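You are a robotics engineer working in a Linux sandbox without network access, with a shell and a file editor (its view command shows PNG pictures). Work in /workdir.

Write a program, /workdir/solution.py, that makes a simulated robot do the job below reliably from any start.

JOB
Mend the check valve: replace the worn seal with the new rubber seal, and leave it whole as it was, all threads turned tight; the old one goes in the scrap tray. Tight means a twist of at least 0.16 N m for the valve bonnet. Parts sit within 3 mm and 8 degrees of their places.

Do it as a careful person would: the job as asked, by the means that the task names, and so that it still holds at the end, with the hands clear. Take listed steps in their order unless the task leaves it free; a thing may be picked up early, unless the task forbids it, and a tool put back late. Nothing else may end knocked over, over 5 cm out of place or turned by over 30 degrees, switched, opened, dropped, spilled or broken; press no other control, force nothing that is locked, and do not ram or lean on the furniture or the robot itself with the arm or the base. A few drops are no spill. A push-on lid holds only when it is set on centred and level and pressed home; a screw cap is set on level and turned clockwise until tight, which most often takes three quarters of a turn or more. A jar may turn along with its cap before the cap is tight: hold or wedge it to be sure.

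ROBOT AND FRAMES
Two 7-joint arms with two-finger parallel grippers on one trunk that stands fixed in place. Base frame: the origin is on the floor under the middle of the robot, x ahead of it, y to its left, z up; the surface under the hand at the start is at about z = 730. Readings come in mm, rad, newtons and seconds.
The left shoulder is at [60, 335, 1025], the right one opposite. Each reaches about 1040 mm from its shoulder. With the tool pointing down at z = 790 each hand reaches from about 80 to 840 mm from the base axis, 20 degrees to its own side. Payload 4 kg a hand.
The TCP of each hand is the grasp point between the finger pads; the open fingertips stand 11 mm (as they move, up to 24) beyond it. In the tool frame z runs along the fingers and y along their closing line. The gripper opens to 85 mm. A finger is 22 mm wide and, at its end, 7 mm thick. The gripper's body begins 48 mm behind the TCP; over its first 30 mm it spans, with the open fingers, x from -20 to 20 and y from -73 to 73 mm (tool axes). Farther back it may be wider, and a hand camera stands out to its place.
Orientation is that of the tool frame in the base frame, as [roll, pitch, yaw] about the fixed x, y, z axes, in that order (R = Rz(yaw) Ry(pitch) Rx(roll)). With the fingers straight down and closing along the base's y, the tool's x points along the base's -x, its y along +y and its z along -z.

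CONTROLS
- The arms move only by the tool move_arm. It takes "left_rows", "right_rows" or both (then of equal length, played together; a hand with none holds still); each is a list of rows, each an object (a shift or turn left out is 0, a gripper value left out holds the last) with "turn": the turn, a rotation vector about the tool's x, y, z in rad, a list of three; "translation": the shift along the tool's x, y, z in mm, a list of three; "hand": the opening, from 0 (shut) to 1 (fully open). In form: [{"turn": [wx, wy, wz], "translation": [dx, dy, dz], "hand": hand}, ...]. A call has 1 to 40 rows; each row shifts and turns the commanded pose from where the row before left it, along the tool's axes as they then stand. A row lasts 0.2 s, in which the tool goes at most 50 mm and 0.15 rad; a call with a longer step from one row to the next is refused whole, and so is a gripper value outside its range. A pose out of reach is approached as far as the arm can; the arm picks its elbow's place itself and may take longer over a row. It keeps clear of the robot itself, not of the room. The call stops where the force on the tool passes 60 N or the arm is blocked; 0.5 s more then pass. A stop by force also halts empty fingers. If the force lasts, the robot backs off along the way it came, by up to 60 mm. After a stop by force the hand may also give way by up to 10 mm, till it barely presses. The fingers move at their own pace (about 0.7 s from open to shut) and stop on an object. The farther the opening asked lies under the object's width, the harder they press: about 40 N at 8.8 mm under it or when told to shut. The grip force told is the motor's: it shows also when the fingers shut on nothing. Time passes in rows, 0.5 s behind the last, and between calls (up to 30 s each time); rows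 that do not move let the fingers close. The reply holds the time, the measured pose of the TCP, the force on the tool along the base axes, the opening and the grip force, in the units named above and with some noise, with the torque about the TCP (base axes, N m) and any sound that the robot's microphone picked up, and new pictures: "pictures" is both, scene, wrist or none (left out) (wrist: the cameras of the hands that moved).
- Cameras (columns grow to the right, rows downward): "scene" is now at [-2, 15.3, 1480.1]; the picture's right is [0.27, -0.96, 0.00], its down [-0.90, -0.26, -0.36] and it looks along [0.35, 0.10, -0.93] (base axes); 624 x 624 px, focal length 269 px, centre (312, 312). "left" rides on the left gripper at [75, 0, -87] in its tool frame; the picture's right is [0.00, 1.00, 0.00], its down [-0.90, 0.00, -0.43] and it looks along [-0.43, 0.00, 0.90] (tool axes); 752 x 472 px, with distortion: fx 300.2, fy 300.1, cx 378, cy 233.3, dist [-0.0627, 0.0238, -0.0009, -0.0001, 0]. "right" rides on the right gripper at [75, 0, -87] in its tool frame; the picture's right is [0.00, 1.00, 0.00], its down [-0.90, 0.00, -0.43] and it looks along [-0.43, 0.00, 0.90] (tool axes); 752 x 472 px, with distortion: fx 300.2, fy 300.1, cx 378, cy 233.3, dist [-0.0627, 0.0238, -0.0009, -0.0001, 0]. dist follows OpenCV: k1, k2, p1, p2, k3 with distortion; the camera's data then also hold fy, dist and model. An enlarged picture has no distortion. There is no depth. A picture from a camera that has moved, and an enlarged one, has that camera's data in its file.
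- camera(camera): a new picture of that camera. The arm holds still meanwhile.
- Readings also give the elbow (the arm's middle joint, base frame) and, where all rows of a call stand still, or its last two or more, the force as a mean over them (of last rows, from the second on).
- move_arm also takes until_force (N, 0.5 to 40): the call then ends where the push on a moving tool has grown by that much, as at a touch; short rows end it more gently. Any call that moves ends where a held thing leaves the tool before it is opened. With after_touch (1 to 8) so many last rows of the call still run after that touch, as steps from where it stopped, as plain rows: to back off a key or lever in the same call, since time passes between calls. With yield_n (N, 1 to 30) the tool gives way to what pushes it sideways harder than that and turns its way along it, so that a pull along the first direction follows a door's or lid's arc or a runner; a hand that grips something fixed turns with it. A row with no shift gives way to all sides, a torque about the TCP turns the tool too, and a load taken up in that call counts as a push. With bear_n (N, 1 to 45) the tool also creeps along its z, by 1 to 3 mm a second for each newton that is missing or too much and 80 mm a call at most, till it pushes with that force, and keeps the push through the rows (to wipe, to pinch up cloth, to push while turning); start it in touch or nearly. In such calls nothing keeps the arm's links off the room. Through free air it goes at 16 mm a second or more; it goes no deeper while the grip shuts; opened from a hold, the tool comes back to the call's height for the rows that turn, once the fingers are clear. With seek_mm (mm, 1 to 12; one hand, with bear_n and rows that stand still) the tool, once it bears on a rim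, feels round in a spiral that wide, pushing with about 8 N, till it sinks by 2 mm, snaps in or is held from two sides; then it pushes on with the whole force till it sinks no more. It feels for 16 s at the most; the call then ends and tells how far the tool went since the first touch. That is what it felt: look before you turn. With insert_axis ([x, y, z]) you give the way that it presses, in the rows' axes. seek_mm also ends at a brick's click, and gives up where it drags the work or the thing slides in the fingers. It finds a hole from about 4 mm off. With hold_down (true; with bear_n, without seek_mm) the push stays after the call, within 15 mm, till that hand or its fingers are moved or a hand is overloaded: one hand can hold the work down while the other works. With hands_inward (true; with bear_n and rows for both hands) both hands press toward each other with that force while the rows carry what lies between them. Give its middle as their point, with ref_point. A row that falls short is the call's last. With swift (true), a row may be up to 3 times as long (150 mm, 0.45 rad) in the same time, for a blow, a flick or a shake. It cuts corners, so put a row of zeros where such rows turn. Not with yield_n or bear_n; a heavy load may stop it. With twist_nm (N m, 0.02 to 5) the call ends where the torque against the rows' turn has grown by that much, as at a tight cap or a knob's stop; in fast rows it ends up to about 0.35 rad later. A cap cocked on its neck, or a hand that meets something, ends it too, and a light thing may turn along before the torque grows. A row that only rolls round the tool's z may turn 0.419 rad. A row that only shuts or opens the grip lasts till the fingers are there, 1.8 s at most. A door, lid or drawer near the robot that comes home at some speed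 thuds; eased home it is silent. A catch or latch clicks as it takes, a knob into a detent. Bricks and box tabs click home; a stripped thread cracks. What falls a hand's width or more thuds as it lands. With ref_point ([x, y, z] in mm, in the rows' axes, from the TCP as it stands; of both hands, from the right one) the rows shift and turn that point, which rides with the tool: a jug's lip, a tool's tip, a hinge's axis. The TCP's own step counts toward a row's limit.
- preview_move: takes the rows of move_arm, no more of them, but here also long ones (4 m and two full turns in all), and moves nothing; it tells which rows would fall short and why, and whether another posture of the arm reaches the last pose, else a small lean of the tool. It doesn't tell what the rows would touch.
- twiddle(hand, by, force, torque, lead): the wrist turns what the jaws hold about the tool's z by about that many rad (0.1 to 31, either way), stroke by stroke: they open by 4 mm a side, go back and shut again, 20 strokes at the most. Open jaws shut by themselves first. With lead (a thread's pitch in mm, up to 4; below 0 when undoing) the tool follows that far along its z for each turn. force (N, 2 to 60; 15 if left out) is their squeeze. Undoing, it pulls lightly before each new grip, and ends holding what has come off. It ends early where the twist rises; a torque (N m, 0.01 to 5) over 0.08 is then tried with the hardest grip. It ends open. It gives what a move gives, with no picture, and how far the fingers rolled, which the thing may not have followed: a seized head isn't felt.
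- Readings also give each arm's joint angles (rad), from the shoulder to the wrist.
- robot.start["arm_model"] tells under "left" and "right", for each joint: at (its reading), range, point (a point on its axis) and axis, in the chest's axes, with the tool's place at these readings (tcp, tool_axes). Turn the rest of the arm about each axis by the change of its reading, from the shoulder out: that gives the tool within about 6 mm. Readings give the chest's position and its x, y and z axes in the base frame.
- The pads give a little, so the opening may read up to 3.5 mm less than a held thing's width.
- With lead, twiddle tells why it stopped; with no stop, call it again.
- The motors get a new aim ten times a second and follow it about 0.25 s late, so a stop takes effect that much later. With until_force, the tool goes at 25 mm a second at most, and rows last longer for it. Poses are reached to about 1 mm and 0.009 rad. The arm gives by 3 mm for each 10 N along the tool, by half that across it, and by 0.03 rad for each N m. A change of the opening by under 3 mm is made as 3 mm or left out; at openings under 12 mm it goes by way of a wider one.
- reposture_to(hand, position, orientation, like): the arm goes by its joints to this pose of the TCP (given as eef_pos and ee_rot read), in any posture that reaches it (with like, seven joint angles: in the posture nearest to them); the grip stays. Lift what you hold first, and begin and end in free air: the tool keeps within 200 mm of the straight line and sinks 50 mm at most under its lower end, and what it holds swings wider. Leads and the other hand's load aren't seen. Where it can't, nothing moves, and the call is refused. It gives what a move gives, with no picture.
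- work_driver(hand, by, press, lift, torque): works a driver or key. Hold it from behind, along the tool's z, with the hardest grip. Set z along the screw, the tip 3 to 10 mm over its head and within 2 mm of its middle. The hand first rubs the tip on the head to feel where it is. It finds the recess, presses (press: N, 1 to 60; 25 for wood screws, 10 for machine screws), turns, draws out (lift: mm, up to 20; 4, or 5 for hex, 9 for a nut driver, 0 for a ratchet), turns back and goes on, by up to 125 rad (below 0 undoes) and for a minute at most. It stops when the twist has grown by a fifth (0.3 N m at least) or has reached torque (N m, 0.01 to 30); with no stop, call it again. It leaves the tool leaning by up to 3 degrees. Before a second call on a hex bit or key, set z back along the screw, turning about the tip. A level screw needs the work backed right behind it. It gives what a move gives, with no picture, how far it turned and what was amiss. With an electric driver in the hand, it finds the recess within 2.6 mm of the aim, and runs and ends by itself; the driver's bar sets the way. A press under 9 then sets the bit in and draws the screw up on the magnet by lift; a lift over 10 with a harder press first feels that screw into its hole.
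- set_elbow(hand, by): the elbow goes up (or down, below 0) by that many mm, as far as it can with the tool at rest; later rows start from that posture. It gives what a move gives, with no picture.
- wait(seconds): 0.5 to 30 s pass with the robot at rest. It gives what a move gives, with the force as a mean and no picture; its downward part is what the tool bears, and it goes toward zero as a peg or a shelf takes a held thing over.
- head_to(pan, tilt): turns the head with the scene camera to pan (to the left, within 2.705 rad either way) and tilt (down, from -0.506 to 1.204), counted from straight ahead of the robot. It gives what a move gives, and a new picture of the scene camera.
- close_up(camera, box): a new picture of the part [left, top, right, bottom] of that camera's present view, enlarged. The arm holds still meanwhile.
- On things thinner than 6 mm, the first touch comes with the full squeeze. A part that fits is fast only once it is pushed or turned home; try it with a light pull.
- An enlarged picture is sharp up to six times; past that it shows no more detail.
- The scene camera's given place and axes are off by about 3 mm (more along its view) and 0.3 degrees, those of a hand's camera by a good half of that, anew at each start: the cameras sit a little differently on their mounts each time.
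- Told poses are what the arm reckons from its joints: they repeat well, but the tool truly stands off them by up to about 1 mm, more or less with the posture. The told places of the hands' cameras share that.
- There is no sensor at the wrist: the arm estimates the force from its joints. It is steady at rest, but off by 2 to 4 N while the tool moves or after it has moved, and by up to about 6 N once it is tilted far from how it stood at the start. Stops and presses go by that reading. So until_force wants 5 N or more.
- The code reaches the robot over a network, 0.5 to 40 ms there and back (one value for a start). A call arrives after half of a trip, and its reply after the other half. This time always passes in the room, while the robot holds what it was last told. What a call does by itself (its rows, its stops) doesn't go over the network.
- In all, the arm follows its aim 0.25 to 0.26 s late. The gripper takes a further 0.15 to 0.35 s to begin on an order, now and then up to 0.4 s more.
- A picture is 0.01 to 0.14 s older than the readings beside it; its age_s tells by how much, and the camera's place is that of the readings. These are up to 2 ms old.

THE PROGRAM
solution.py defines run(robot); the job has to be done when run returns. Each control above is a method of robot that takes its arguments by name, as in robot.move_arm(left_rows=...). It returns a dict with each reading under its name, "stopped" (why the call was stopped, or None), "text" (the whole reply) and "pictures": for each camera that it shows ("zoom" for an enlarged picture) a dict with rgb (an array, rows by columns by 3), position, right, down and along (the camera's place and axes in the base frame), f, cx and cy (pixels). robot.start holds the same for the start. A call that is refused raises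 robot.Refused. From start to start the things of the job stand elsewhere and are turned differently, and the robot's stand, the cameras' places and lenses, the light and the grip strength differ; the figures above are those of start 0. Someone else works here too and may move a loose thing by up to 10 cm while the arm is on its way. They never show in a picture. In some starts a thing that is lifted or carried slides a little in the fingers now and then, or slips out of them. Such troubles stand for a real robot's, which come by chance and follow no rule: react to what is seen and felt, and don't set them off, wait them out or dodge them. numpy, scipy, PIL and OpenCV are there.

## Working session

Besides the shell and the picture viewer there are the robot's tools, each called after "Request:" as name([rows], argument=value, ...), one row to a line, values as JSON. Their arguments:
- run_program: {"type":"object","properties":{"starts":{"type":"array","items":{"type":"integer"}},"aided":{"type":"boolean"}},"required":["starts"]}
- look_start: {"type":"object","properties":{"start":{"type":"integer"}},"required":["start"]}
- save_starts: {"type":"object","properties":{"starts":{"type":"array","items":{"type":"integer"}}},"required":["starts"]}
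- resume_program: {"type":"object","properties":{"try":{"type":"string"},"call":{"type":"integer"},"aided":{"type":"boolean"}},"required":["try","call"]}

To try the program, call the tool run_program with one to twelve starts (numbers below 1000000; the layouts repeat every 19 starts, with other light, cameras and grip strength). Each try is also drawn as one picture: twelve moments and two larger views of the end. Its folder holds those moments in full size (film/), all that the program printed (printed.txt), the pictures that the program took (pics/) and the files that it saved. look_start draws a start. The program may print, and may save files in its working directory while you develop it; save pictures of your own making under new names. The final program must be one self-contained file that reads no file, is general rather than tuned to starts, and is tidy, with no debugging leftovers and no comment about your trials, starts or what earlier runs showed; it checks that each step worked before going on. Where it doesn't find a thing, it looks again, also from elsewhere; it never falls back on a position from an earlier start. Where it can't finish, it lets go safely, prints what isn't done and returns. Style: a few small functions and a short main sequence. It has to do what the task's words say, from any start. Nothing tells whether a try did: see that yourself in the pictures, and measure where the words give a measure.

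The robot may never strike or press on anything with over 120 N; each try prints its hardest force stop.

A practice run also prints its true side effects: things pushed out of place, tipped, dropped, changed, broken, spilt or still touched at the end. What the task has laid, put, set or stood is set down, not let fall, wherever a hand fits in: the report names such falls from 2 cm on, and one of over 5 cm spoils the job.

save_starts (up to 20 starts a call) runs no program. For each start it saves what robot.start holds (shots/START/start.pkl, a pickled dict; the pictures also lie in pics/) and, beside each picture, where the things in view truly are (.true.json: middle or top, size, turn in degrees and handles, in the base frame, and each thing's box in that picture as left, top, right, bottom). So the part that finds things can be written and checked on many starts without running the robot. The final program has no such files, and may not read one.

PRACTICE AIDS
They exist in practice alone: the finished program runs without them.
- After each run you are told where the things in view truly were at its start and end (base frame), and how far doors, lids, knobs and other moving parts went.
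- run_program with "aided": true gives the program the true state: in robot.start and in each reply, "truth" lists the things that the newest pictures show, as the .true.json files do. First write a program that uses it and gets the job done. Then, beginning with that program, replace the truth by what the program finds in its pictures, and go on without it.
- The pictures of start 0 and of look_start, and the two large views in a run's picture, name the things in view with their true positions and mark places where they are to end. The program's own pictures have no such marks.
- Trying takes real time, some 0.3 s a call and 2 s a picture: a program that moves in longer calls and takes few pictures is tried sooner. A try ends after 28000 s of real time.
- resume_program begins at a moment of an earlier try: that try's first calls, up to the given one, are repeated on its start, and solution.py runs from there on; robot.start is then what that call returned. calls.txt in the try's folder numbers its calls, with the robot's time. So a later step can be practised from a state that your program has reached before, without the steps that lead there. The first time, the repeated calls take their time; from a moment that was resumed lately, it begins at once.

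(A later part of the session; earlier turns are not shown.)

```bash
cd /workdir && cut -c1-210 runs/021_start103/log.txt | head -330
```

```text
== get_ready
  [1] mv  t3.3 p[447.3, -107.8, 1084.7] yaw-0.00 F[-0.4, 0.2, -0.2] Tz-0.03 w85.0/0.1 j7 2.49 
        ~ rubber seal [349.0, -222.0, 734.0] yaw -135.0 tilt 0 [730.0, 739.0] 
        ~ valve spring [410.0, 50.0, 830.0] yaw -90.0 tilt 0 [816.0, 844.0] 
        ~ valve bonnet [410.0, 50.0, 827.0] yaw -90.0 tilt 0 [786.0, 867.0] 
        ~ check valve leaflet [585.0, 79.0, 863.0] yaw -86.0 tilt 0 [730.0, 995.0] 
== find new seal
  [2] mv  t4.2 p[429.7, -49.8, 1079.6] yaw-0.00 F[-2.3, -0.2, -1.1] Tz-0.01 w85.0/0.1 j7 2.34 
  [3] camera  
  [4] close_up  
      > fit new seal guess [ 351.7 -217.7  730. ] -> [ 351.5 -219.   728.7] q1.00 col1.00
== find tray
  [5] mv  t5.2 p[429.9, -49.8, 1079.6] yaw-0.00 F[-2.0, -0.2, -1.4] Tz-0.19 w85.0/0.1 j7 2.35 
  [6] camera  
== survey
  [7] mv  t6.0 p[430.0, -49.8, 1079.7] yaw-0.00 F[-2.0, -0.2, -1.4] Tz-0.19 w85.0/0.1 j7 2.35 
  [8] camera  
  [9] close_up  
        ~ valve disc [410.0, 50.0, 816.0] yaw -90.0 tilt 0 [807.0, 825.0] 
      > fit valve guess [411.8  50.2 786. ] -> [412.4  51.5 784.9] q0.78 col0.74
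  [10] mv  t8.4 p[412.4, 51.4, 907.7] yaw-0.00 F[-1.4, 2.1, 0.1] Tz-0.12 w85.0/0.1 j7 2.08 
        ~ scrap tray [400.0, 250.0, 744.0] yaw -90.0 tilt 0 [730.0, 758.0] 
  [11] close_up  
      > fit valve guess [412.4  51.5 786. ] -> [411.7  51.1 784.3] q0.95 col1.00
  [12] mv  t10.8 p[412.4, 51.9, 907.5] yaw-2.09 F[-1.5, 1.2, -1.0] Tz0.06 w85.0/0.1 j7 0.84 
  [13] mv  t11.5 p[412.4, 51.4, 908.1] yaw-2.09 F[-1.7, 1.5, -0.4] Tz0.00 w85.0/0.0 j7 0.84 
  [14] close_up  
      > fit valve guess [412.4  51.5 786. ] -> [410.2  48.3 784.5] q0.93 col1.00
  [15] mv  t14.4 p[412.4, 51.7, 908.4] yaw2.09 F[-0.2, 1.5, -0.2] Tz-0.06 w85.0/0.1 j7 -1.07 
  [16] mv  t15.1 p[412.2, 51.6, 908.3] yaw2.09 F[0.0, 0.7, 0.1] Tz0.21 w85.0/0.0 j7 -1.07 
  [17] close_up  
      > fit valve guess [412.4  51.5 786. ] -> [409.1  51.8 784.3] q0.93 col1.00
== unscrew
  [18] mv  t16.6 p[412.2, 51.7, 908.4] yaw2.09 F[-0.1, 0.7, 0.1] Tz0.20 w72.1/0.0 j7 -1.07 
  [19] mv  t17.5 p[410.7, 49.8, 830.1] yaw2.09 F[-0.2, 0.4, -0.5] Tz-0.29 w72.1/0.1 j7 -1.00 
  [20] mv  t18.8 p[411.3, 50.3, 831.2] yaw2.09 F[3.3, 2.2, -1.0] Tz0.02 w58.1/20.7 j7 -1.00 
  [21] mv  t22.4 p[409.9, 50.1, 832.3] yaw0.01 F[-0.4, 2.2, -0.7] Tz-0.09 w57.7/21.4 j7 1.66 
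        ~ valve bonnet [410.0, 50.0, 828.0] yaw 147.0 tilt 0 [788.0, 869.0] rel [ 0.1 -0.1 -4.3]
  [22] mv  t23.6 p[409.9, 50.0, 832.3] yaw0.01 F[-0.7, 0.8, -0.3] Tz0.06 w72.4/0.0 j7 1.66 
  [23] mv  t27.3 p[411.4, 50.1, 831.8] yaw2.09 F[0.9, 1.6, -1.1] Tz0.15 w72.4/0.1 j7 -1.19 
  [24] mv  t28.0 p[410.1, 50.1, 831.6] yaw2.09 F[0.3, 2.0, -0.9] Tz-0.14 w72.4/0.1 j7 -1.19 
  [25] mv  t29.1 p[410.8, 50.7, 832.4] yaw2.09 F[3.2, 3.4, -0.9] Tz-0.08 w58.4/20.7 j7 -1.20 
  [26] mv  t32.8 p[410.2, 50.1, 833.8] yaw0.00 F[-0.1, 0.3, 0.9] Tz-0.19 w58.4/20.7 j7 1.59 
        ~ valve bonnet [410.0, 50.0, 830.0] yaw 27.0 tilt 0 [789.0, 870.0] rel [-0.2 -0.1 -3.8]
  [27] mv  t33.9 p[410.1, 50.2, 833.8] yaw0.00 F[-1.4, 0.8, 0.7] Tz-0.16 w72.1/0.0 j7 1.59 
  [28] mv  t37.7 p[410.5, 50.2, 833.8] yaw2.09 F[-0.4, 0.3, -1.5] Tz0.06 w72.1/0.1 j7 -1.21 
  [29] mv  t38.4 p[410.2, 50.3, 833.4] yaw2.09 F[-0.5, 0.5, -1.1] Tz0.04 w72.1/0.0 j7 -1.20 
  [30] mv  t39.5 p[411.2, 50.9, 833.8] yaw2.10 F[1.6, 1.0, -1.0] Tz0.02 w58.4/21.2 j7 -1.20 
  [31] mv  t43.2 p[410.4, 50.2, 834.8] yaw0.01 F[0.7, -0.1, -1.0] Tz0.08 w58.4/20.8 j7 1.60 
        ~ valve bonnet [410.0, 50.0, 831.0] yaw -93.0 tilt 0 [791.0, 872.0] rel [-0.4 -0.2 -3.8]
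  [32] mv  t44.5 p[410.1, 50.5, 834.7] yaw-0.00 F[-0.1, 0.6, -0.9] Tz-0.08 w72.1/0.1 j7 1.60 
        ~ valve bonnet [410.0, 50.0, 831.0] yaw -94.0 tilt 0 [791.0, 872.0] rel [-0.1 -0.5 -3.7]
  [33] mv  t48.4 p[409.6, 50.6, 834.7] yaw2.10 F[-2.2, 1.2, 0.8] Tz0.07 w72.1/0.1 j7 -1.19 
  [34] mv  t49.1 p[409.6, 50.6, 835.4] yaw2.09 F[-2.4, 0.8, 0.7] Tz-0.04 w72.1/0.0 j7 -1.20 
  [35] mv  t50.2 p[410.7, 51.2, 836.0] yaw2.09 F[-1.0, 2.0, 2.1] Tz-0.12 w57.7/20.3 j7 -1.20 
  [36] mv  t53.9 p[411.0, 50.1, 837.1] yaw0.00 F[0.1, 1.2, 0.0] Tz0.05 w57.7/21.4 j7 1.62 
        ~ valve bonnet [410.0, 50.0, 833.0] yaw 146.0 tilt 0 [792.0, 873.0] rel [-1.  -0.1 -4.1]
  [37] mv  t55.0 p[409.9, 50.1, 835.9] yaw0.00 F[-1.5, 0.6, -0.8] Tz-0.17 w72.4/0.0 j7 1.61 
  [38] mv  t58.9 p[409.7, 50.5, 836.1] yaw2.09 F[0.6, 1.0, 0.1] Tz0.02 w72.4/0.1 j7 -1.16 
  [39] mv  t59.6 p[409.8, 50.2, 836.2] yaw2.10 F[0.6, 1.1, 0.1] Tz0.05 w72.4/0.1 j7 -1.16 
  [40] mv  t60.7 p[410.9, 50.9, 836.8] yaw2.10 F[2.6, 2.4, 0.0] Tz-0.09 w58.4/20.7 j7 -1.16 
  [41] mv  t64.4 p[410.3, 50.1, 837.3] yaw0.00 F[-0.4, 1.3, -1.3] Tz-0.12 w58.4/21.0 j7 1.58 
        ~ valve bonnet [410.0, 50.0, 834.0] yaw 27.0 tilt 1 [793.0, 875.0] rel [-0.3 -0.1 -3.3]
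  [42] mv {'until_force': 12} t65.5 p[410.6, 50.0, 845.7] yaw0.00 F[-0.9, 1.1, -3.1] Tz0.00 w58.4/20.1 j7 1.58 
        ~ valve bonnet [410.0, 50.0, 842.0] yaw 26.0 tilt 1 [801.0, 883.0] rel [-0.6  0.  -3.7]
== move bonnet park
  [43] mv  t67.2 p[409.9, 49.8, 907.8] yaw0.00 F[-0.4, 1.4, -3.7] Tz0.00 w58.4/20.6 j7 1.63 
        ~ valve bonnet [409.0, 50.0, 904.0] yaw 26.0 tilt 1 [863.0, 945.0] rel [-0.9  0.2 -3.8]
  [44] mv  t68.3 p[340.5, 50.5, 909.0] yaw0.00 F[-1.2, 2.2, -5.2] Tz-0.11 w58.1/20.8 j7 1.48 
        ~ valve bonnet [340.0, 50.0, 904.0] yaw 30.0 tilt 1 [862.0, 945.0] rel [-0.5 -0.5 -5. ]
  [45] camera  
  [46] mv  t69.9 p[297.3, 122.1, 908.5] yaw0.00 F[-1.6, 0.6, -5.8] Tz-0.02 w58.1/20.9 j7 1.38 
        ~ valve bonnet [297.0, 122.0, 903.0] yaw 30.0 tilt 1 [862.0, 944.0] rel [-0.3 -0.1 -5.5]
  [47] mv  t71.4 p[298.0, 122.0, 806.5] yaw0.00 F[-1.0, 2.0, -4.1] Tz-0.06 w58.1/20.4 j7 1.29 
        ~ valve bonnet [297.0, 122.0, 801.0] yaw 30.0 tilt 1 [760.0, 842.0] rel [-1.   0.  -5.5]
  [48] mv {'until_force': 8} t74.2 p[298.2, 122.2, 775.9] yaw0.00 F[-1.2, 0.5, -3.7] Tz0.00 w58.1/20.8 j7 1.26 stopped in row 9 (right hand): the force on the tool changed by as much as was asked; cp now lies o
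        ~ valve bonnet [298.0, 122.0, 771.0] yaw 30.0 tilt 0 [730.0, 811.0] rel [-0.2 -0.2 -4.9]
  [49] mv  t75.3 p[298.3, 122.3, 776.0] yaw0.00 F[-0.9, 0.6, -0.3] Tz0.02 w85.0/0.2 j7 1.26 
        ~ valve bonnet [298.0, 122.0, 770.0] yaw 30.0 tilt 0 [730.0, 811.0] rel [-0.3 -0.3 -6. ]
  [50] mv  t76.8 p[297.3, 122.3, 908.5] yaw0.00 F[-0.5, 1.8, -1.3] Tz-0.08 w85.0/0.2 j7 1.39 
  [51] close_up  
      > fit bonnet guess [298. 122. 730.] -> [297.1 122.4 729.5] q0.97 col1.00
  [52] mv  t77.9 p[297.2, 122.2, 907.7] yaw0.00 F[-0.3, 1.7, -1.2] Tz-0.06 w85.0/0.0 j7 1.39 
== move disc park
  [53] mv  t79.2 p[297.1, 122.2, 907.7] yaw0.00 F[-0.3, 1.7, -1.2] Tz-0.06 w52.5/0.1 j7 1.39 
  [54] mv  t80.6 p[410.2, 50.4, 908.1] yaw0.00 F[-0.6, 1.5, -2.0] Tz-0.13 w52.5/0.1 j7 1.65 
  [55] close_up  
        ~ worn seal [410.0, 50.0, 802.0] yaw -90.0 tilt 0 [798.0, 807.0] 
      > fit disc guess [410.3  50.4 807. ] -> [409.3  49.9 808.3] q0.80 col0.80
  [56] mv  t81.3 p[409.8, 49.8, 908.2] yaw0.00 F[0.2, 1.5, -1.4] Tz-0.05 w52.5/0.1 j7 1.64 
  [57] mv {'until_force': 12} t85.1 p[409.4, 49.4, 831.0] yaw0.00 F[-0.1, 2.0, -0.5] Tz0.07 w52.5/0.0 j7 1.58 
  [58] mv  t86.2 p[409.4, 49.7, 830.9] yaw0.00 F[-0.3, 2.2, -0.8] Tz-0.10 w38.1/18.2 j7 1.58 
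        ~ valve disc [410.0, 49.0, 816.0] yaw -90.0 tilt 0 [807.0, 825.0] rel [  0.6  -0.7 -14.9]
        ~ valve spring [410.0, 49.0, 830.0] yaw -90.0 tilt 0 [816.0, 844.0] rel [ 0.6 -0.7 -0.9]
        ~ worn seal [410.0, 49.0, 802.0] yaw -90.0 tilt 0 [798.0, 807.0] rel [  0.6  -0.7 -28.9]
  [59] mv  t87.5 p[409.0, 49.2, 876.7] yaw0.00 F[1.6, 0.9, -1.7] Tz-0.04 w38.1/19.0 j7 1.61 
        ~ valve disc [410.0, 49.0, 862.0] yaw -90.0 tilt 0 [853.0, 871.0] rel [  1.   -0.2 -14.7]
        ~ valve spring [410.0, 49.0, 876.0] yaw -90.0 tilt 0 [862.0, 890.0] rel [ 1.  -0.2 -0.7]
  [60] mv  t88.6 p[340.8, 50.2, 876.3] yaw0.00 F[-0.4, -0.9, -0.7] Tz-0.17 w38.1/18.5 j7 1.44 
        ~ valve disc [342.0, 50.0, 861.0] yaw -90.0 tilt 0 [852.0, 870.0] rel [  1.2  -0.2 -15.3]
        ~ valve spring [342.0, 50.0, 875.0] yaw -90.0 tilt 0 [861.0, 889.0] rel [ 1.2 -0.2 -1.3]
  [61] camera  
  [62] mv  t89.8 p[294.0, 11.7, 876.1] yaw-0.01 F[0.5, 1.1, -1.2] Tz0.15 w38.1/18.6 j7 1.33 
        ~ valve disc [295.0, 12.0, 861.0] yaw -90.0 tilt 0 [852.0, 870.0] rel [  1.    0.3 -15.1]
        ~ valve spring [295.0, 11.0, 875.0] yaw -90.0 tilt 0 [861.0, 889.0] rel [ 1.  -0.7 -1.1]
  [63] mv  t91.2 p[293.4, 12.2, 785.7] yaw-0.01 F[-0.1, 0.3, -0.1] Tz-0.12 w38.1/18.1 j7 1.19 
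        ~ valve disc [294.0, 12.0, 771.0] yaw -90.0 tilt 0 [762.0, 780.0] rel [  0.6  -0.2 -14.7]
        ~ valve spring [294.0, 12.0, 785.0] yaw -90.0 tilt 0 [771.0, 799.0] rel [ 0.6 -0.2 -0.7]
  [64] mv {'until_force': 8} t93.5 p[293.8, 12.6, 753.9] yaw-0.01 F[-0.5, 1.2, -0.2] Tz0.08 w38.1/18.3 j7 1.14 
        ~ valve disc [294.0, 12.0, 739.0] yaw -90.0 tilt 0 [730.0, 748.0] rel [  0.2  -0.6 -14.9]
        ~ valve spring [294.0, 12.0, 753.0] yaw -90.0 tilt 0 [739.0, 767.0] rel [ 0.2 -0.6 -0.9]
  [65] mv  t94.6 p[293.8, 12.6, 753.8] yaw-0.01 F[-0.4, 1.2, -0.8] Tz0.08 w52.1/0.2 j7 1.14 
  [66] mv  t96.1 p[293.6, 11.8, 878.3] yaw-0.01 F[-2.7, 2.9, -0.7] Tz-0.19 w52.1/0.1 j7 1.33 
  [67] close_up  
      > fit disc guess [294.  12. 730.] -> [293.6  12.6 730.7] q0.78 col0.85
  [68] mv  t97.0 p[294.1, 12.1, 908.6] yaw-0.01 F[-1.2, 2.8, -0.1] Tz0.00 w52.1/0.0 j7 1.37 
== move worn seal scrap
  [69] mv  t98.1 p[294.0, 12.1, 908.5] yaw-0.01 F[-1.2, 2.8, -0.1] Tz0.00 w56.0/0.1 j7 1.37 
  [70] mv  t99.4 p[410.5, 50.2, 908.2] yaw-0.01 F[0.5, 1.6, -1.0] Tz-0.11 w56.0/0.1 j7 1.64 
  [71] close_up  
      > fit worn seal guess [410.3  50.4 798. ] -> [410.   49.7 798. ] q0.95 col1.00
  [72] mv  t100.2 p[409.9, 49.5, 907.9] yaw-0.01 F[0.4, 1.0, -1.1] Tz-0.18 w56.0/0.0 j7 1.64 
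  [73] mv {'until_force': 12} t104.3 p[409.6, 49.0, 821.4] yaw-0.01 F[-0.4, 0.8, -1.2] Tz0.05 w56.0/0.0 j7 1.56 
  [74] mv  t105.5 p[409.5, 49.4, 821.5] yaw-0.01 F[-0.3, 2.3, -1.7] Tz-0.01 w42.0/21.4 j7 1.56 
        ~ worn seal [410.0, 49.0, 803.0] yaw -90.0 tilt 0 [798.0, 807.0] rel [  0.5  -0.4 -18.5]
  [75] mv  t107.5 p[409.9, 49.4, 873.3] yaw-0.01 F[-0.5, 0.9, -2.0] Tz-0.08 w28.0/7.8 j7 1.61 
        ~ worn seal [410.0, 49.0, 850.0] yaw -90.0 tilt 0 [846.0, 855.0] rel [  0.1  -0.4 -23.3]
  [76] mv  t110.2 p[404.0, 254.8, 872.5] yaw0.00 F[-0.4, 2.0, -1.9] Tz-0.12 w28.0/8.1 j7 1.77 
        ~ worn seal [405.0, 255.0, 849.0] yaw -89.0 tilt 1 [844.0, 854.0] rel [  1.    0.2 -23.5]
  [77] camera  
  [78] mv  t111.1 p[402.4, 249.3, 873.1] yaw0.00 F[-0.7, 1.8, -1.8] Tz-0.22 w28.0/8.4 j7 1.77 
        ~ worn seal [403.0, 249.0, 850.0] yaw -89.0 tilt 0 [845.0, 854.0] rel [  0.6  -0.3 -23.1]
  [79] mv  t112.4 p[402.0, 249.6, 790.0] yaw0.00 F[-0.6, 0.4, -1.4] Tz-0.25 w28.0/8.1 j7 1.72 
        ~ worn seal [402.0, 249.0, 766.0] yaw -85.0 tilt 0 [762.0, 771.0] rel [  0.   -0.6 -24. ]
  [80] mv {'until_force': 8} t115.1 p[402.8, 249.5, 761.5] yaw0.00 F[-1.2, -0.2, 0.3] Tz-0.05 w28.0/8.2 j7 1.71 stopped in row 9 (right hand): the force on the tool changed by as much as was asked; cp now lies 
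        ~ worn seal [403.0, 249.0, 739.0] yaw -85.0 tilt 0 [734.0, 743.0] rel [  0.2  -0.5 -22.5]
  [81] mv  t116.4 p[402.8, 249.5, 761.5] yaw0.00 F[-1.3, 0.2, -0.3] Tz-0.05 w47.6/0.1 j7 1.71 
        ~ worn seal [403.0, 249.0, 738.0] yaw -85.0 tilt 0 [734.0, 743.0] rel [  0.2  -0.5 -23.5]
  [82] mv  t117.7 p[401.2, 249.9, 878.1] yaw0.00 F[-1.0, 3.0, -1.4] Tz-0.03 w47.6/0.1 j7 1.78 
  [83] close_up  
      > fit worn seal guess [402.  249.8 734. ] -> [402.4 250.  734.9] q0.98 col0.94
  [84] mv  t118.4 p[400.3, 249.7, 907.7] yaw0.00 F[-1.7, 3.5, -1.1] Tz-0.08 w47.6/0.1 j7 1.80 
  [85] camera  
== move new seal fit
  [86] mv  t119.4 p[400.6, 249.5, 907.9] yaw0.00 F[-1.9, 3.1, 0.0] Tz-0.19 w56.7/0.0 j7 1.80 
  [87] mv  t122.5 p[350.2, -219.6, 908.5] yaw0.00 F[-1.3, 1.6, -0.8] Tz-0.10 w56.7/0.1 j7 1.80 
  [88] camera  
  [89] close_up  
      > fit new seal guess [ 346.7 -221.3  730. ] -> [ 348.4 -221.3  730.2] q1.00 col1.00
  [90] mv  t123.5 p[347.2, -221.2, 908.2] yaw0.00 F[-1.8, 1.5, -1.5] Tz-0.07 w56.7/0.0 j7 1.79 
  [91] camera  
  [92] mv  t124.2 p[347.4, -221.1, 908.2] yaw0.00 F[-1.7, 1.6, -1.4] Tz-0.08 w56.7/0.0 j7 1.79 
  [93] mv  t125.4 p[347.3, -221.4, 797.8] yaw-0.00 F[-1.2, 2.2, -1.2] Tz-0.10 w56.7/0.1 j7 1.56 
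  [94] close_up  
      > fit new seal guess [ 348.4 -221.3  730.2] -> [ 347.8 -221.9  731. ] q1.00 col1.00
  [95] mv  t126.1 p[347.3, -221.4, 798.2] yaw-0.00 F[-0.9, 2.0, -1.4] Tz-0.13 w56.7/0.0 j7 1.55 
  [96] mv {'until_force': 12} t128.4 p[347.9, -221.8, 754.2] yaw-0.00 F[0.2, 1.0, 0.1] Tz-0.03 w56.7/0.0 j7 1.44 
  [97] mv  t129.6 p[348.0, -221.6, 755.1] yaw-0.00 F[0.0, 0.9, 2.7] Tz-0.04 w29.7/5.9 j7 1.44 
  [98] mv  t131.1 p[347.1, -222.5, 874.1] yaw-0.00 F[-2.0, 1.3, -2.6] Tz-0.10 w29.7/6.1 j7 1.75 
        ~ rubber seal [348.0, -223.0, 854.0] yaw -135.0 tilt 0 [849.0, 858.0] rel [  0.9  -0.5 -20.1]
  [99] mv  t134.1 p[410.4, 50.3, 874.6] yaw0.00 F[-1.1, 1.6, -1.2] Tz-0.16 w29.7/5.3 j7 1.61 
        ~ rubber seal [411.0, 50.0, 854.0] yaw -135.0 tilt 0 [849.0, 858.0] rel [  0.6  -0.3 -20.6]
  [100] mv {'until_force': 10} t136.3 p[410.4, 50.2, 835.9] yaw0.00 F[-0.6, 1.2, -1.6] Tz0.05 w39.9/20.6 j7 1.58 
        ~ rubber seal [411.0, 50.0, 816.0] yaw -135.0 tilt 0 [811.0, 821.0] rel [  0.6  -0.2 -19.9]
  [101] close_up  
      > fit new seal guess [410.4  50.2 811.4] -> [410.2  50.1 812.3] q0.78 col0.97
  [102] mv  t137.0 p[410.5, 50.5, 836.5] yaw0.00 F[-0.6, 1.2, -1.5] Tz0.05 w40.2/21.5 j7 1.58 
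        ~ rubber seal [412.0, 50.0, 817.0] yaw -135.0 tilt 0 [812.0, 821.0] rel [  1.5  -0.5 -19.5]
  [103] mv {'until_force': 10} t139.0 p[410.1, 50.6, 823.5] yaw0.00 F[-0.4, 0.8, -2.2] Tz-0.14 w40.2/21.3 j7 1.57 stopped in row 6 (right hand): the force on the tool changed by as much as was asked; cp now lie
        ~ rubber seal [411.0, 50.0, 804.0] yaw -135.0 tilt 2 [798.0, 810.0] rel [  0.9  -0.6 -19.5]
  [104] mv  t140.1 p[411.0, 50.5, 823.6] yaw0.00 F[-0.1, 1.1, -1.7] Tz0.05 w56.0/0.1 j7 1.57 
        ~ rubber seal [411.0, 50.0, 804.0] yaw -135.0 tilt 4 [797.0, 810.0] rel [  0.   -0.5 -19.6]
  [105] mv  t141.0 p[411.0, 49.7, 883.8] yaw-0.00 F[-1.3, 1.0, -0.8] Tz0.12 w56.0/0.2 j7 1.64 
  [106] close_up  
      > fit new seal guess [410.3  50.4 798. ] -> [410.7  51.  798.7] q0.88 col0.99
  [107] mv  t141.9 p[410.5, 50.5, 913.0] yaw-0.00 F[-1.9, 2.3, 0.8] Tz0.02 w56.0/0.0 j7 1.67 
== move disc fit
  [108] mv  t143.2 p[410.5, 50.4, 912.9] yaw-0.00 F[-1.8, 2.3, 0.8] Tz0.02 w52.1/0.0 j7 1.67 
  [109] mv  t144.5 p[293.6, 12.3, 908.5] yaw-0.00 F[-1.5, -0.1, 0.5] Tz0.02 w52.1/0.0 j7 1.39 
  [110] camera  
  [111] close_up  
      > fit disc guess [292.7  12.2 730. ] -> [293.8  12.8 730.9] q0.87 col0.91
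  [112] mv  t145.4 p[294.3, 12.7, 908.2] yaw-0.00 F[-1.6, -0.2, 0.2] Tz-0.04 w52.1/0.2 j7 1.40 
  [113] camera  
  [114] mv  t147.0 p[294.4, 13.0, 908.2] yaw0.60 F[-2.3, 0.4, -1.1] Tz-0.03 w52.1/0.1 j7 1.90 
  [115] mv  t148.1 p[293.8, 12.5, 798.7] yaw0.60 F[-1.5, 0.5, 0.1] Tz0.00 w52.1/0.0 j7 1.76 
  [116] close_up  
      > fit disc guess [293.8  12.8 730.9] -> [293.   12.  730.5] q0.87 col0.82
  [117] mv  t148.9 p[293.8, 12.5, 799.2] yaw0.60 F[-1.1, 0.6, 0.4] Tz-0.02 w52.1/0.1 j7 1.76 
  [118] mv {'until_force': 12} t151.2 p[293.8, 11.7, 754.1] yaw0.60 F[-1.3, 1.4, -0.3] Tz0.07 w52.1/0.1 j7 1.70 
  [119] mv  t152.3 p[293.8, 11.6, 754.3] yaw0.60 F[-1.1, 1.4, -0.2] Tz0.05 w37.1/18.0 j7 1.70 
  [120] mv  t154.0 p[293.2, 12.2, 876.8] yaw0.60 F[-1.1, 1.1, 0.2] Tz-0.20 w37.1/18.2 j7 1.87 
        ~ valve disc [294.0, 12.0, 861.0] yaw -90.0 tilt 0 [852.0, 870.0] rel [  0.8  -0.2 -15.8]
        ~ valve spring [294.0, 13.0, 875.0] yaw -90.0 tilt 0 [861.0, 889.0] rel [ 0.8  0.8 -1.8]
  [121] mv  t155.5 p[411.2, 50.3, 875.7] yaw-0.00 F[0.5, 1.5, -1.1] Tz-0.17 w37.1/17.6 j7 1.62 
        ~ valve disc [412.0, 50.0, 860.0] yaw -125.0 tilt 0 [851.0, 869.0] rel [  0.8  -0.3 -15.7]
        ~ valve spring [412.0, 50.0, 874.0] yaw -125.0 tilt 0 [860.0, 888.0] rel [ 0.8 -0.3 -1.7]
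  [122] mv {'until_force': 10} t156.4 p[410.8, 50.3, 868.6] yaw-0.00 F[0.3, 1.7, -0.6] Tz-0.04 w37.1/18.0 j7 1.61 
        ~ valve disc [412.0, 50.0, 853.0] yaw -125.0 tilt 0 [844.0, 862.0] rel [  1.2  -0.3 -15.6]
        ~ valve spring [412.0, 50.0, 867.0] yaw -125.0 tilt 0 [853.0, 881.0] rel [ 1.2 -0.3 -1.6]
  [123] close_up  
      > fit disc guess [410.8  50.3 844.1] -> [411.2  50.1 843.5] q0.70 col0.95
  [124] mv  t157.2 p[410.6, 50.3, 868.3] yaw-0.00 F[0.3, 1.7, -0.7] Tz-0.05 w37.1/17.9 j7 1.61 
        ~ valve disc [411.0, 50.0, 853.0] yaw -125.0 tilt 0 [844.0, 862.0] rel [  0.4  -0.3 -15.3]
        ~ valve spring [411.0, 50.0, 867.0] yaw -125.0 tilt 0 [853.0, 881.0] rel [ 0.4 -0.3 -1.3]
  [125] mv {'until_force': 10} t160.3 p[409.6, 50.2, 830.8] yaw-0.00 F[0.2, 1.9, -1.6] Tz-0.13 w37.1/17.1 j7 1.58 stopped in row 11 (right hand): the force on the tool changed by as much as was asked; cp now li
        ~ rubber seal [411.0, 50.0, 802.0] yaw -134.0 tilt 0 [798.0, 807.0] rel [  1.4  -0.2 -28.8]
        ~ valve disc [410.0, 50.0, 816.0] yaw -124.0 tilt 0 [807.0, 825.0] rel [  0.4  -0.2 -14.8]
        ~ valve spring [410.0, 50.0, 830.0] yaw -124.0 tilt 0 [816.0, 844.0] rel [ 0.4 -0.2 -0.8]
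  [126] mv  t161.4 p[410.3, 50.2, 830.6] yaw-0.00 F[0.2, 1.7, -2.1] Tz0.02 w52.5/0.1 j7 1.58 
        ~ valve disc [411.0, 50.0, 816.0] yaw -124.0 tilt 0 [807.0, 825.0] rel [  0.7  -0.2 -14.6]
        ~ valve spring [411.0, 50.0, 830.0] yaw -124.0 tilt 0 [816.0, 844.0] rel [ 0.7 -0.2 -0.6]
  [127] mv  t162.3 p[411.0, 50.9, 883.2] yaw-0.00 F[0.2, -0.6, -1.3] Tz-0.18 w52.5/0.0 j7 1.64 
  [128] close_up  
      > fit disc guess [410.3  50.4 807. ] -> [409.6  50.5 807.7] q0.78 col0.62
  [129] mv  t163.2 p[410.9, 50.3, 913.1] yaw-0.00 F[-0.6, 2.1, -1.4] Tz-0.22 w52.5/0.0 j7 1.67 
== move bonnet fit
  [130] mv  t164.6 p[410.9, 50.4, 913.1] yaw-0.00 F[-0.6, 2.1, -1.3] Tz-0.22 w85.0/0.1 j7 1.67 
  [131] mv  t165.9 p[297.4, 122.2, 907.8] yaw-0.00 F[-0.8, 0.2, -1.7] Tz0.02 w85.0/0.1 j7 1.41 
  [132] camera  
  [133] close_up  
      > fit bonnet guess [296. 122. 730.] -> [297.3 122.5 729.5] q0.95 col1.00
  [134] mv  t167.2 p[297.3, 122.3, 908.1] yaw-0.00 F[-1.2, 0.1, -1.7] Tz0.01 w85.0/0.2 j7 1.41 
  [135] camera  
  [136] mv  t168.0 p[297.3, 122.3, 908.1] yaw-0.00 F[-1.2, 0.1, -1.7] Tz0.00 w85.0/0.1 j7 1.41 
  [137] mv  t168.9 p[296.9, 122.8, 850.0] yaw-0.00 F[-0.8, 1.2, -2.3] Tz-0.12 w85.0/0.1 j7 1.35 
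  [138] close_up  
      > fit bonnet guess [297.3 122.5 729.5] -> [297.2 122.2 730. ] q0.93 col1.00
  [139] mv  t169.8 p[297.2, 122.8, 850.8] yaw-0.00 F[-0.7, 1.3, -2.1] Tz-0.05 w85.0/0.1 j7 1.35 
  [140] mv {'until_force': 12} t173.5 p[297.0, 122.6, 775.6] yaw-0.00 F[-0.9, 3.2, -0.6] Tz-0.18 w85.0/0.0 j7 1.28 
  [141] mv  t174.8 p[296.9, 122.4, 775.6] yaw-0.00 F[-1.0, 2.6, 0.2] Tz-0.22 w58.1/20.8 j7 1.28 
        ~ valve bonnet [298.0, 122.0, 770.0] yaw 31.0 tilt 0 [730.0, 811.0] rel [ 1.1 -0.4 -5.6]
  [142] mv  t176.6 p[297.4, 122.1, 909.7] yaw-0.00 F[-0.9, 0.7, -4.4] Tz0.00 w58.1/20.8 j7 1.41 
        ~ valve bonnet [298.0, 122.0, 905.0] yaw 30.0 tilt 0 [864.0, 945.0] rel [ 0.6 -0.1 -4.7]
  [143] mv  t178.3 p[410.4, 50.8, 909.2] yaw-0.00 F[-1.5, 1.4, -4.9] Tz-0.07 w58.1/21.0 j7 1.66 
        ~ valve bonnet [411.0, 51.0, 904.0] yaw 31.0 tilt 0 [863.0, 945.0] rel [ 0.6  0.2 -5.2]
  [144] mv {'until_force': 10} t179.2 p[410.4, 50.9, 901.0] yaw-0.00 F[-0.9, 1.2, -4.1] Tz-0.04 w58.1/21.1 j7 1.66 
        ~ valve bonnet [411.0, 51.0, 896.0] yaw 31.0 tilt 0 [855.0, 937.0] rel [ 0.6  0.1 -5. ]
  [145] close_up  
      > fit bonnet guess [410.4  50.9 856. ] -> [410.5  50.6 855.4] q0.65 col0.67
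  [146] mv  t180.0 p[410.4, 50.9, 900.9] yaw-0.00 F[-1.0, 1.2, -4.1] Tz-0.06 w58.1/20.6 j7 1.65 
  [147] mv {'until_force': 10} t184.3 p[409.9, 50.2, 838.8] yaw-0.00 F[-0.9, -3.3, -2.6] Tz-0.19 w57.7/21.2 j7 1.59 stopped in row 18 (right hand): the force on the tool changed by as much as was asked; cp now 
        ~ valve bonnet [410.0, 50.0, 833.0] yaw 33.0 tilt 0 [793.0, 874.0] rel [ 0.1 -0.2 -5.8]
  [148] mv  t185.4 p[409.7, 51.2, 838.9] yaw-0.00 F[-0.5, -0.8, -1.5] Tz-0.03 w72.4/0.2 j7 1.59 
  [149] mv  t186.3 p[410.9, 50.5, 913.4] yaw-0.00 F[-1.0, 0.5, -1.8] Tz-0.07 w72.4/0.0 j7 1.67 
  [150] close_up  
      > fit bonnet guess [410.3  50.4 793. ] -> [409.6  50.3 792.6] q0.95 col1.00
  [151] mv  t187.1 p[410.8, 50.9, 912.9] yaw-0.00 F[-1.2, 0.6, -1.4] Tz-0.14 w72.4/0.0 j7 1.67 
== screw
  [152] mv  t188.1 p[410.7, 51.3, 836.7] yaw-0.00 F[0.1, 0.4, -1.2] Tz0.00 w72.4/0.0 j7 1.60 
  [153] mv  t189.2 p[410.7, 50.2, 836.7] yaw-0.00 F[-0.5, -2.0, -1.6] Tz-0.08 w57.7/20.7 j7 1.60 
  [154] mv {'twist_nm': 0.35, 'bear_n': 6} t196.0 p[410.4, 51.0, 835.0] yaw2.09 F[-1.2, -1.8, 5.9] Tz0.04 w57.7/20.8 j7 -1.89 
        ~ valve bonnet [410.0, 50.0, 832.0] yaw 154.0 tilt 0 [791.0, 872.0] rel [-0.4 -1.  -3. ]
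  [155] mv  t198.1 p[410.4, 51.0, 835.1] yaw2.09 F[0.2, 0.8, -1.7] Tz-0.05 w72.4/0.1 j7 -1.89 
  [156] mv  t202.2 p[411.6, 50.5, 831.9] yaw0.01 F[0.2, 1.2, -0.2] Tz0.15 w72.4/0.0 j7 1.50 
  [157] mv  t202.9 p[410.8, 50.8, 832.4] yaw-0.00 F[0.6, 0.3, -0.7] Tz0.01 w72.4/0.2 j7 1.50 
  [158] mv  t204.2 p[410.9, 50.3, 832.6] yaw-0.00 F[0.6, -0.6, -0.1] Tz-0.19 w58.4/20.9 j7 1.50 
  [159] mv {'twist_nm': 0.35} t207.8 p[411.0, 50.9, 831.3] yaw2.09 F[1.1, 1.3, -0.4] Tz-0.04 w58.4/21.0 j7 -1.16 
        ~ valve bonnet [410.0, 50.0, 830.0] yaw -87.0 tilt 0 [790.0, 871.0] rel [-1.  -0.9 -1.3]
  [160] mv  t209.0 p[409.8, 50.0, 831.2] yaw2.10 F[-1.0, 0.5, 0.1] Tz-0.11 w72.1/0.2 j7 -1.15 
        ~ valve bonnet [410.0, 50.0, 830.0] yaw -86.0 tilt 0 [790.0, 871.0] rel [ 0.2  0.  -1.2]
  [161] mv  t212.7 p[410.8, 50.4, 832.1] yaw-0.00 F[-1.4, 0.9, -0.1] Tz0.09 w72.1/0.0 j7 1.63 
  [162] mv  t213.4 p[410.4, 50.2, 832.6] yaw-0.01 F[-0.8, 1.1, 0.0] Tz0.04 w72.1/0.1 j7 1.63 
  [163] mv  t214.5 p[410.4, 50.2, 832.6] yaw-0.01 F[-0.9, 1.3, 0.6] Tz-0.04 w58.4/21.1 j7 1.63 
  [164] mv {'twist_nm': 0.35} t218.2 p[410.8, 50.9, 831.3] yaw2.09 F[2.2, -1.1, -0.5] Tz0.06 w58.4/20.6 j7 -1.16 
        ~ valve bonnet [410.0, 50.0, 829.0] yaw 35.0 tilt 0 [788.0, 869.0] rel [-0.8 -0.9 -2.3]
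  [165] mv  t219.3 p[410.4, 50.9, 831.7] yaw2.09 F[-0.8, 0.4, -0.4] Tz-0.01 w72.1/0.1 j7 -1.16 
  [166] mv  t223.0 p[410.4, 50.5, 831.5] yaw0.00 F[-0.2, 0.4, -0.3] Tz-0.13 w72.1/0.1 j7 1.63 
  [167] mv  t223.8 p[410.3, 50.3, 832.2] yaw-0.00 F[-0.3, 0.7, -0.8] Tz-0.12 w72.1/0.0 j7 1.63 
  [168] mv  t225.1 p[410.4, 50.2, 832.3] yaw0.01 F[0.0, -0.7, 1.2] Tz-0.12 w57.7/20.5 j7 1.63 
  [169] mv {'twist_nm': 0.35} t228.8 p[411.1, 50.6, 831.1] yaw2.09 F[1.0, -0.2, -0.1] Tz-0.15 w57.7/20.7 j7 -1.16 
        ~ valve bonnet [410.0, 50.0, 827.0] yaw 154.0 tilt 0 [787.0, 868.0] rel [-1.1 -0.6 -4.1]
  [170] mv  t229.9 p[410.2, 50.8, 831.5] yaw2.09 F[-2.1, -0.2, -0.2] Tz-0.09 w72.4/0.0 j7 -1.16 
  [171] mv  t232.2 p[410.6, 50.2, 831.6] yaw-1.49 F[-0.9, 1.1, -0.5] Tz0.05 w72.4/0.0 j7 0.25 
  [172] mv  t232.9 p[410.6, 50.2, 832.2] yaw-1.50 F[-0.7, 0.8, -0.1] Tz-0.15 w72.4/0.0 j7 0.25 
  [173] twiddle {'by': 6.0, 'force': 40, 'torque': 0.38, 'lead': 2.3} t250.8 p[410.4, 50.2, 831.5] yaw-2.81 F[-0.2, 2.6, 0.4] Tz-0.08 w73.5/0.2 j7 -0.81 fingers rolled: 2.182 | strokes: 3 | stopped: the twist a
        ~ valve bonnet [410.0, 50.0, 827.0] yaw 31.0 tilt 0 [786.0, 867.0] rel [-0.4 -0.2 -4.5]
  [174] mv  t251.9 p[410.4, 50.2, 831.5] yaw-2.81 F[-0.2, 2.6, 0.4] Tz-0.07 w85.0/0.2 j7 -0.81 
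  [175] mv  t253.2 p[409.8, 50.4, 908.2] yaw-2.81 F[-0.4, 0.5, -1.2] Tz-0.10 w85.0/0.0 j7 -0.76 
  [176] close_up  
      > fit bonnet guess [410.3  50.4 786. ] -> [409.7  50.3 785.8] q0.99 col1.00
== withdraw
  [177] mv  t254.0 p[409.6, 50.2, 912.9] yaw-2.81 F[-0.3, 0.0, -0.6] Tz-0.03 w85.0/0.0 j7 -0.76 
  [178] mv  t257.1 p[409.5, 49.9, 913.3] yaw0.01 F[0.8, -0.7, 0.5] Tz-0.08 w85.0/0.1 j7 1.58 
  [179] mv  t258.7 p[430.4, -50.0, 1080.4] yaw0.00 F[0.0, 1.1, -1.0] Tz-0.09 w85.0/0.1 j7 1.82 
The valve is mended.
```

View /workdir/start0/pics/000_right.png

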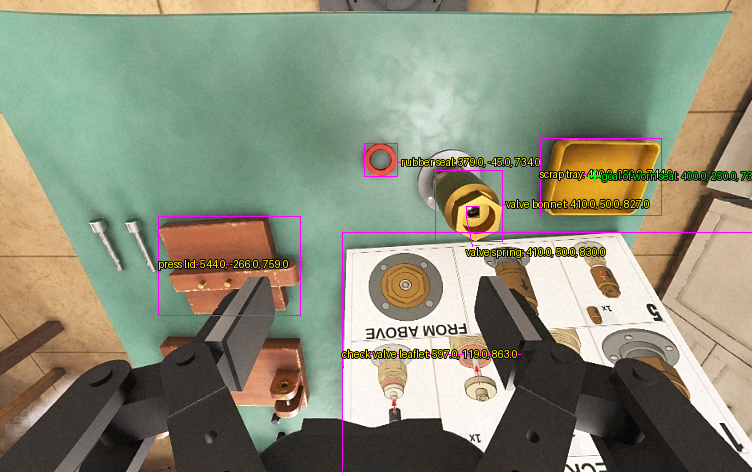

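```bash
cd /workdir && grep -n -v "^        ~" runs/021_start102/log.txt | cut -c1-330 | sed -n 55,125p
```

```text
68:  [44] mv  t82.2 p[339.0, -100.3, 907.6] yaw0.00 F[3.8, -0.9, -4.0] Tz-0.02 w58.3/28.8 j7 1.27 
70:  [45] camera  
71:  [46] mv  t83.7 p[314.4, -46.8, 908.5] yaw-0.00 F[1.8, -1.4, -5.1] Tz-0.09 w58.3/28.5 j7 1.39 
73:  [47] mv  t84.4 p[314.6, -46.7, 909.1] yaw-0.00 F[1.9, -1.3, -5.2] Tz-0.11 w58.3/28.2 j7 1.39 
74:  [48] mv  t85.1 p[314.7, -45.6, 908.7] yaw-0.00 F[1.8, -1.0, -6.1] Tz-0.11 w58.3/28.5 j7 1.39 
76:  [49] mv  t85.8 p[314.9, -44.3, 908.8] yaw-0.00 F[1.1, -1.1, -5.6] Tz-0.14 w58.3/28.8 j7 1.39 
78:  [50] mv  t86.5 p[314.8, -44.8, 909.7] yaw-0.00 F[2.6, -1.4, -4.4] Tz0.02 w58.3/28.9 j7 1.38 
80:Setback: the hand was held up on its way
81:  [51] mv  t87.2 p[314.8, -44.7, 909.8] yaw-0.00 F[1.9, -2.3, -4.9] Tz0.03 w58.3/28.8 j7 1.37 
82:  [52] mv  t88.4 p[339.4, -100.4, 909.3] yaw-0.00 F[1.3, -0.1, -4.0] Tz0.12 w58.3/28.8 j7 1.47 
84:  [53] camera  
85:  [54] mv  t89.6 p[313.1, -45.8, 909.5] yaw-0.00 F[0.4, -1.1, -3.7] Tz0.21 w58.3/28.7 j7 1.37 
87:  [55] mv  t90.3 p[313.4, -45.0, 909.5] yaw-0.00 F[0.5, -1.1, -3.3] Tz0.11 w58.3/28.8 j7 1.36 
89:  [56] mv  t91.0 p[313.2, -45.0, 909.4] yaw-0.00 F[0.5, -1.4, -3.1] Tz0.09 w58.3/28.6 j7 1.36 
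91:  [57] mv  t91.7 p[313.2, -44.2, 909.5] yaw-0.01 F[1.3, -1.5, -3.2] Tz0.04 w58.3/28.9 j7 1.35 
93:  [58] mv  t92.5 p[314.4, -44.0, 909.3] yaw-0.01 F[2.3, -1.9, -3.1] Tz0.05 w58.3/28.7 j7 1.35 
95:Setback: the hand was held up on its way
96:  [59] mv  t93.3 p[314.6, -44.2, 910.0] yaw-0.02 F[1.3, -0.2, -2.7] Tz-0.05 w58.3/28.9 j7 1.33 
98:  [60] mv  t94.4 p[339.5, -100.2, 909.4] yaw-0.01 F[1.5, 0.1, -2.7] Tz0.01 w58.3/28.3 j7 1.45 
100:  [61] camera  
101:  [62] mv  t95.7 p[314.3, -45.9, 909.7] yaw-0.01 F[-0.4, -2.1, -2.6] Tz0.02 w58.3/28.8 j7 1.36 
103:  [63] mv  t96.4 p[313.5, -45.9, 909.1] yaw-0.01 F[1.1, -1.5, -3.6] Tz0.04 w58.3/29.2 j7 1.38 
105:  [64] mv  t97.1 p[313.6, -45.0, 909.3] yaw-0.01 F[2.1, -0.6, -4.1] Tz-0.03 w58.3/29.1 j7 1.39 
107:  [65] mv  t97.8 p[313.9, -44.2, 910.3] yaw-0.01 F[1.8, -0.5, -5.2] Tz0.00 w58.3/28.4 j7 1.39 
109:  [66] mv  t98.5 p[314.2, -44.2, 908.9] yaw-0.01 F[2.0, -1.1, -5.8] Tz-0.01 w58.3/29.1 j7 1.36 
111:Setback: the hand was held up on its way
112:  [67] mv  t100.0 p[314.3, -44.5, 908.7] yaw-0.01 F[2.3, -2.4, -4.7] Tz0.08 w58.3/28.5 j7 1.34 
114:  [68] mv  t101.9 p[339.0, -99.5, 908.8] yaw-0.01 F[-0.4, -1.3, -3.2] Tz-0.03 w58.3/29.2 j7 1.44 
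116:  [69] camera  
117:  [70] mv  t103.4 p[313.1, -194.4, 907.2] yaw-0.01 F[1.5, 0.6, -2.6] Tz0.07 w58.3/29.2 j7 1.50 
119:  [71] mv  t105.1 p[313.4, -194.3, 806.0] yaw-0.00 F[1.8, -0.7, -1.1] Tz0.17 w58.3/28.6 j7 1.30 
121:  [72] mv {'until_force': 8} t107.4 p[314.1, -193.3, 775.2] yaw-0.00 F[0.5, 1.5, -0.3] Tz0.10 w58.3/28.8 j7 1.23 
123:  [73] mv  t108.5 p[313.9, -193.2, 774.1] yaw-0.00 F[0.7, 1.2, -0.9] Tz0.11 w85.2/0.0 j7 1.23 
124:  [74] mv  t109.8 p[313.0, -193.6, 907.4] yaw-0.00 F[1.1, -0.1, -0.6] Tz-0.09 w85.2/0.0 j7 1.50 
125:  [75] close_up  
126:      > fit bonnet guess [ 314. -194.  730.] -> [ 313.9 -193.9  729.3] q0.95 col1.00
127:  [76] mv  t111.0 p[313.1, -193.6, 907.7] yaw-0.00 F[1.0, -0.5, 0.3] Tz-0.08 w85.2/0.1 j7 1.50 
128:== move disc park
129:  [77] mv  t112.3 p[313.1, -193.6, 907.7] yaw-0.00 F[1.1, -0.3, 0.2] Tz-0.07 w52.1/0.1 j7 1.50 
130:  [78] mv  t114.4 p[409.5, -100.4, 907.8] yaw-0.00 F[0.9, -1.0, 0.2] Tz0.06 w52.1/0.1 j7 1.62 
131:  [79] close_up  
133:      > fit disc guess [ 409.8 -100.   807. ] -> [ 409.6 -100.2  808.1] q0.80 col0.99
134:  [80] mv  t115.2 p[409.5, -100.4, 907.8] yaw-0.00 F[1.0, -1.2, 0.3] Tz0.05 w52.1/0.0 j7 1.62 
135:  [81] mv {'until_force': 12} t118.9 p[409.6, -100.9, 830.9] yaw-0.00 F[0.6, -0.2, 3.4] Tz0.24 w52.1/0.0 j7 1.53 
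136:  [82] mv  t120.4 p[409.4, -100.1, 831.1] yaw-0.00 F[0.8, 2.0, 3.5] Tz0.18 w38.1/25.7 j7 1.53 
138:  [83] mv  t121.9 p[409.7, -100.9, 877.0] yaw-0.01 F[1.4, -2.0, -1.6] Tz-0.14 w38.1/25.7 j7 1.58 
141:  [84] mv  t123.0 p[339.4, -100.8, 876.6] yaw0.00 F[1.5, 1.4, 1.3] Tz0.14 w38.1/25.3 j7 1.41 
144:  [85] camera  
145:  [86] mv  t124.2 p[289.8, -74.3, 876.5] yaw0.00 F[4.0, -2.3, 0.5] Tz-0.05 w38.1/25.8 j7 1.25 
148:  [87] mv  t125.1 p[291.9, -74.0, 843.6] yaw-0.01 F[1.4, -1.1, 0.0] Tz0.08 w38.1/25.7 j7 1.20 
151:  [88] mv  t126.1 p[293.3, -75.0, 835.4] yaw-0.01 F[0.8, -0.3, -0.6] Tz0.07 w38.1/26.0 j7 1.17 
154:  [89] mv  t126.8 p[294.3, -75.0, 828.7] yaw-0.01 F[-1.0, -1.6, 0.8] Tz0.12 w38.1/25.4 j7 1.14 
157:  [90] mv  t127.5 p[295.1, -75.0, 825.2] yaw-0.01 F[0.1, -1.1, -1.0] Tz0.09 w38.1/25.8 j7 1.11 
160:  [91] mv  t128.8 p[294.7, -75.2, 877.0] yaw-0.02 F[0.6, -0.8, 0.3] Tz-0.08 w38.1/25.6 j7 1.19 
163:Setback: the hand was held up on its way
164:  [92] mv  t129.5 p[294.7, -75.1, 876.8] yaw-0.03 F[-0.3, -0.5, -0.9] Tz0.06 w38.1/26.3 j7 1.18 
165:  [93] mv  t130.6 p[339.0, -101.0, 876.8] yaw-0.02 F[1.3, 0.0, -0.4] Tz0.05 w38.1/25.5 j7 1.34 
168:  [94] camera  
171:  [95] mv  t131.8 p[291.5, -75.9, 877.0] yaw-0.01 F[-0.8, -2.3, -0.7] Tz-0.10 w38.1/25.4 j7 1.20 
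174:  [96] mv  t132.9 p[292.8, -77.6, 826.6] yaw-0.01 F[1.5, -2.1, -1.0] Tz0.20 w38.1/25.4 j7 1.11 
177:  [97] mv  t133.6 p[293.5, -77.2, 822.4] yaw-0.02 F[0.2, -2.0, -0.2] Tz0.21 w38.1/25.8 j7 1.10 
180:  [98] mv  t134.4 p[294.9, -76.4, 818.6] yaw-0.02 F[0.4, -1.3, 1.0] Tz0.12 w38.1/25.8 j7 1.10 
183:  [99] mv  t135.1 p[294.7, -77.6, 810.5] yaw-0.02 F[2.5, -0.4, -0.7] Tz0.23 w38.1/26.1 j7 1.04 
186:  [100] mv  t136.4 p[295.0, -78.4, 875.8] yaw-0.03 F[1.3, -0.6, -1.7] Tz-0.02 w38.1/25.3 j7 1.13 
189:Setback: the hand was held up on its way
190:  [101] mv  t137.1 p[294.8, -78.2, 876.5] yaw-0.03 F[1.2, -1.9, -0.8] Tz-0.06 w38.1/25.4 j7 1.11 
193:  [102] mv  t138.2 p[339.8, -101.1, 875.9] yaw-0.01 F[0.6, -0.4, -1.6] Tz-0.08 w38.1/25.8 j7 1.28 
196:  [103] camera  
197:  [104] mv  t139.4 p[291.6, -74.8, 876.1] yaw-0.00 F[3.6, -1.0, -1.5] Tz0.18 w38.1/25.6 j7 1.14 
200:  [105] mv  t140.5 p[294.3, -74.0, 832.1] yaw-0.01 F[2.6, -0.7, 0.4] Tz0.07 w38.1/25.7 j7 1.10 
203:  [106] mv  t141.2 p[294.5, -74.7, 821.1] yaw-0.01 F[1.1, -1.8, 1.1] Tz0.13 w38.1/25.8 j7 1.07 
```

```bash
cd /workdir && for s in 020_start6 020_start7 020_start9 021_start1{00..11}; do echo "$s: $(grep -o '> fit [a-z ]* guess.*' runs/$s/log.txt | sed -E 's/> fit ([a-z ]*) guess.*q([0-9.]+) col([0-9.]+)/\1 \2 \3/' | awk '{k=$1; q=$(NF-1); c=$NF; if (!(k in mq) || q<mq[k]) mq[k]=q; if (!(k in mc) || c<mc[k]) mc[k]=c} END {for (k in mq) printf "%s q%.2f c%.2f | ", k, mq[k], mc[k]}')"; done
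```

```text
020_start6: new q0.88 c0.95 | worn q0.92 c1.00 | disc q0.77 c0.95 | valve q0.90 c0.53 | bonnet q0.87 c0.95 | 
020_start7: new q0.88 c0.96 | worn q0.93 c1.00 | disc q0.67 c0.96 | valve q0.90 c0.51 | bonnet q0.68 c0.70 | 
020_start9: new q0.72 c0.97 | worn q0.92 c0.96 | disc q0.05 c0.61 | valve q0.76 c0.52 | bonnet q0.78 c0.76 | 
021_start100: new q1.00 c1.00 | valve q0.11 c0.10 | 
021_start101: new q0.83 c0.96 | worn q0.93 c0.99 | disc q0.58 c0.97 | valve q0.92 c0.84 | bonnet q0.71 c0.63 | 
021_start102: new q1.00 c1.00 | disc q0.80 c0.99 | valve q0.88 c1.00 | bonnet q0.95 c1.00 | 
021_start103: new q0.78 c0.97 | worn q0.95 c0.94 | disc q0.70 c0.62 | valve q0.78 c0.74 | bonnet q0.65 c0.67 | 
021_start104: new q0.78 c0.97 | worn q0.95 c1.00 | disc q0.68 c0.92 | valve q0.81 c0.54 | bonnet q0.72 c0.71 | 
021_start105: new q0.80 c0.96 | worn q0.97 c1.00 | disc q0.00 c0.09 | valve q0.91 c1.00 | bonnet q0.98 c1.00 | 
021_start106: new q0.85 c0.96 | worn q0.95 c1.00 | disc q0.72 c0.96 | valve q0.83 c1.00 | bonnet q0.79 c0.61 | 
021_start107: new q0.78 c0.96 | worn q0.93 c1.00 | disc q0.70 c0.89 | valve q0.82 c1.00 | bonnet q0.85 c0.78 | 
021_start108: new q0.80 c0.96 | worn q0.93 c1.00 | disc q0.63 c0.97 | valve q0.90 c1.00 | bonnet q0.81 c0.77 | 
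021_start109: new q0.80 c0.96 | worn q0.95 c1.00 | disc q0.62 c0.94 | valve q0.85 c1.00 | bonnet q0.78 c0.74 | 
021_start110: new q0.82 c0.96 | worn q0.93 c1.00 | disc q0.77 c0.96 | valve q0.88 c1.00 | bonnet q0.74 c0.73 | 
021_start111: new q0.85 c0.97 | worn q0.93 c1.00 | disc q0.58 c0.96 | valve q0.84 c1.00 | bonnet q0.75 c0.70 | 
```

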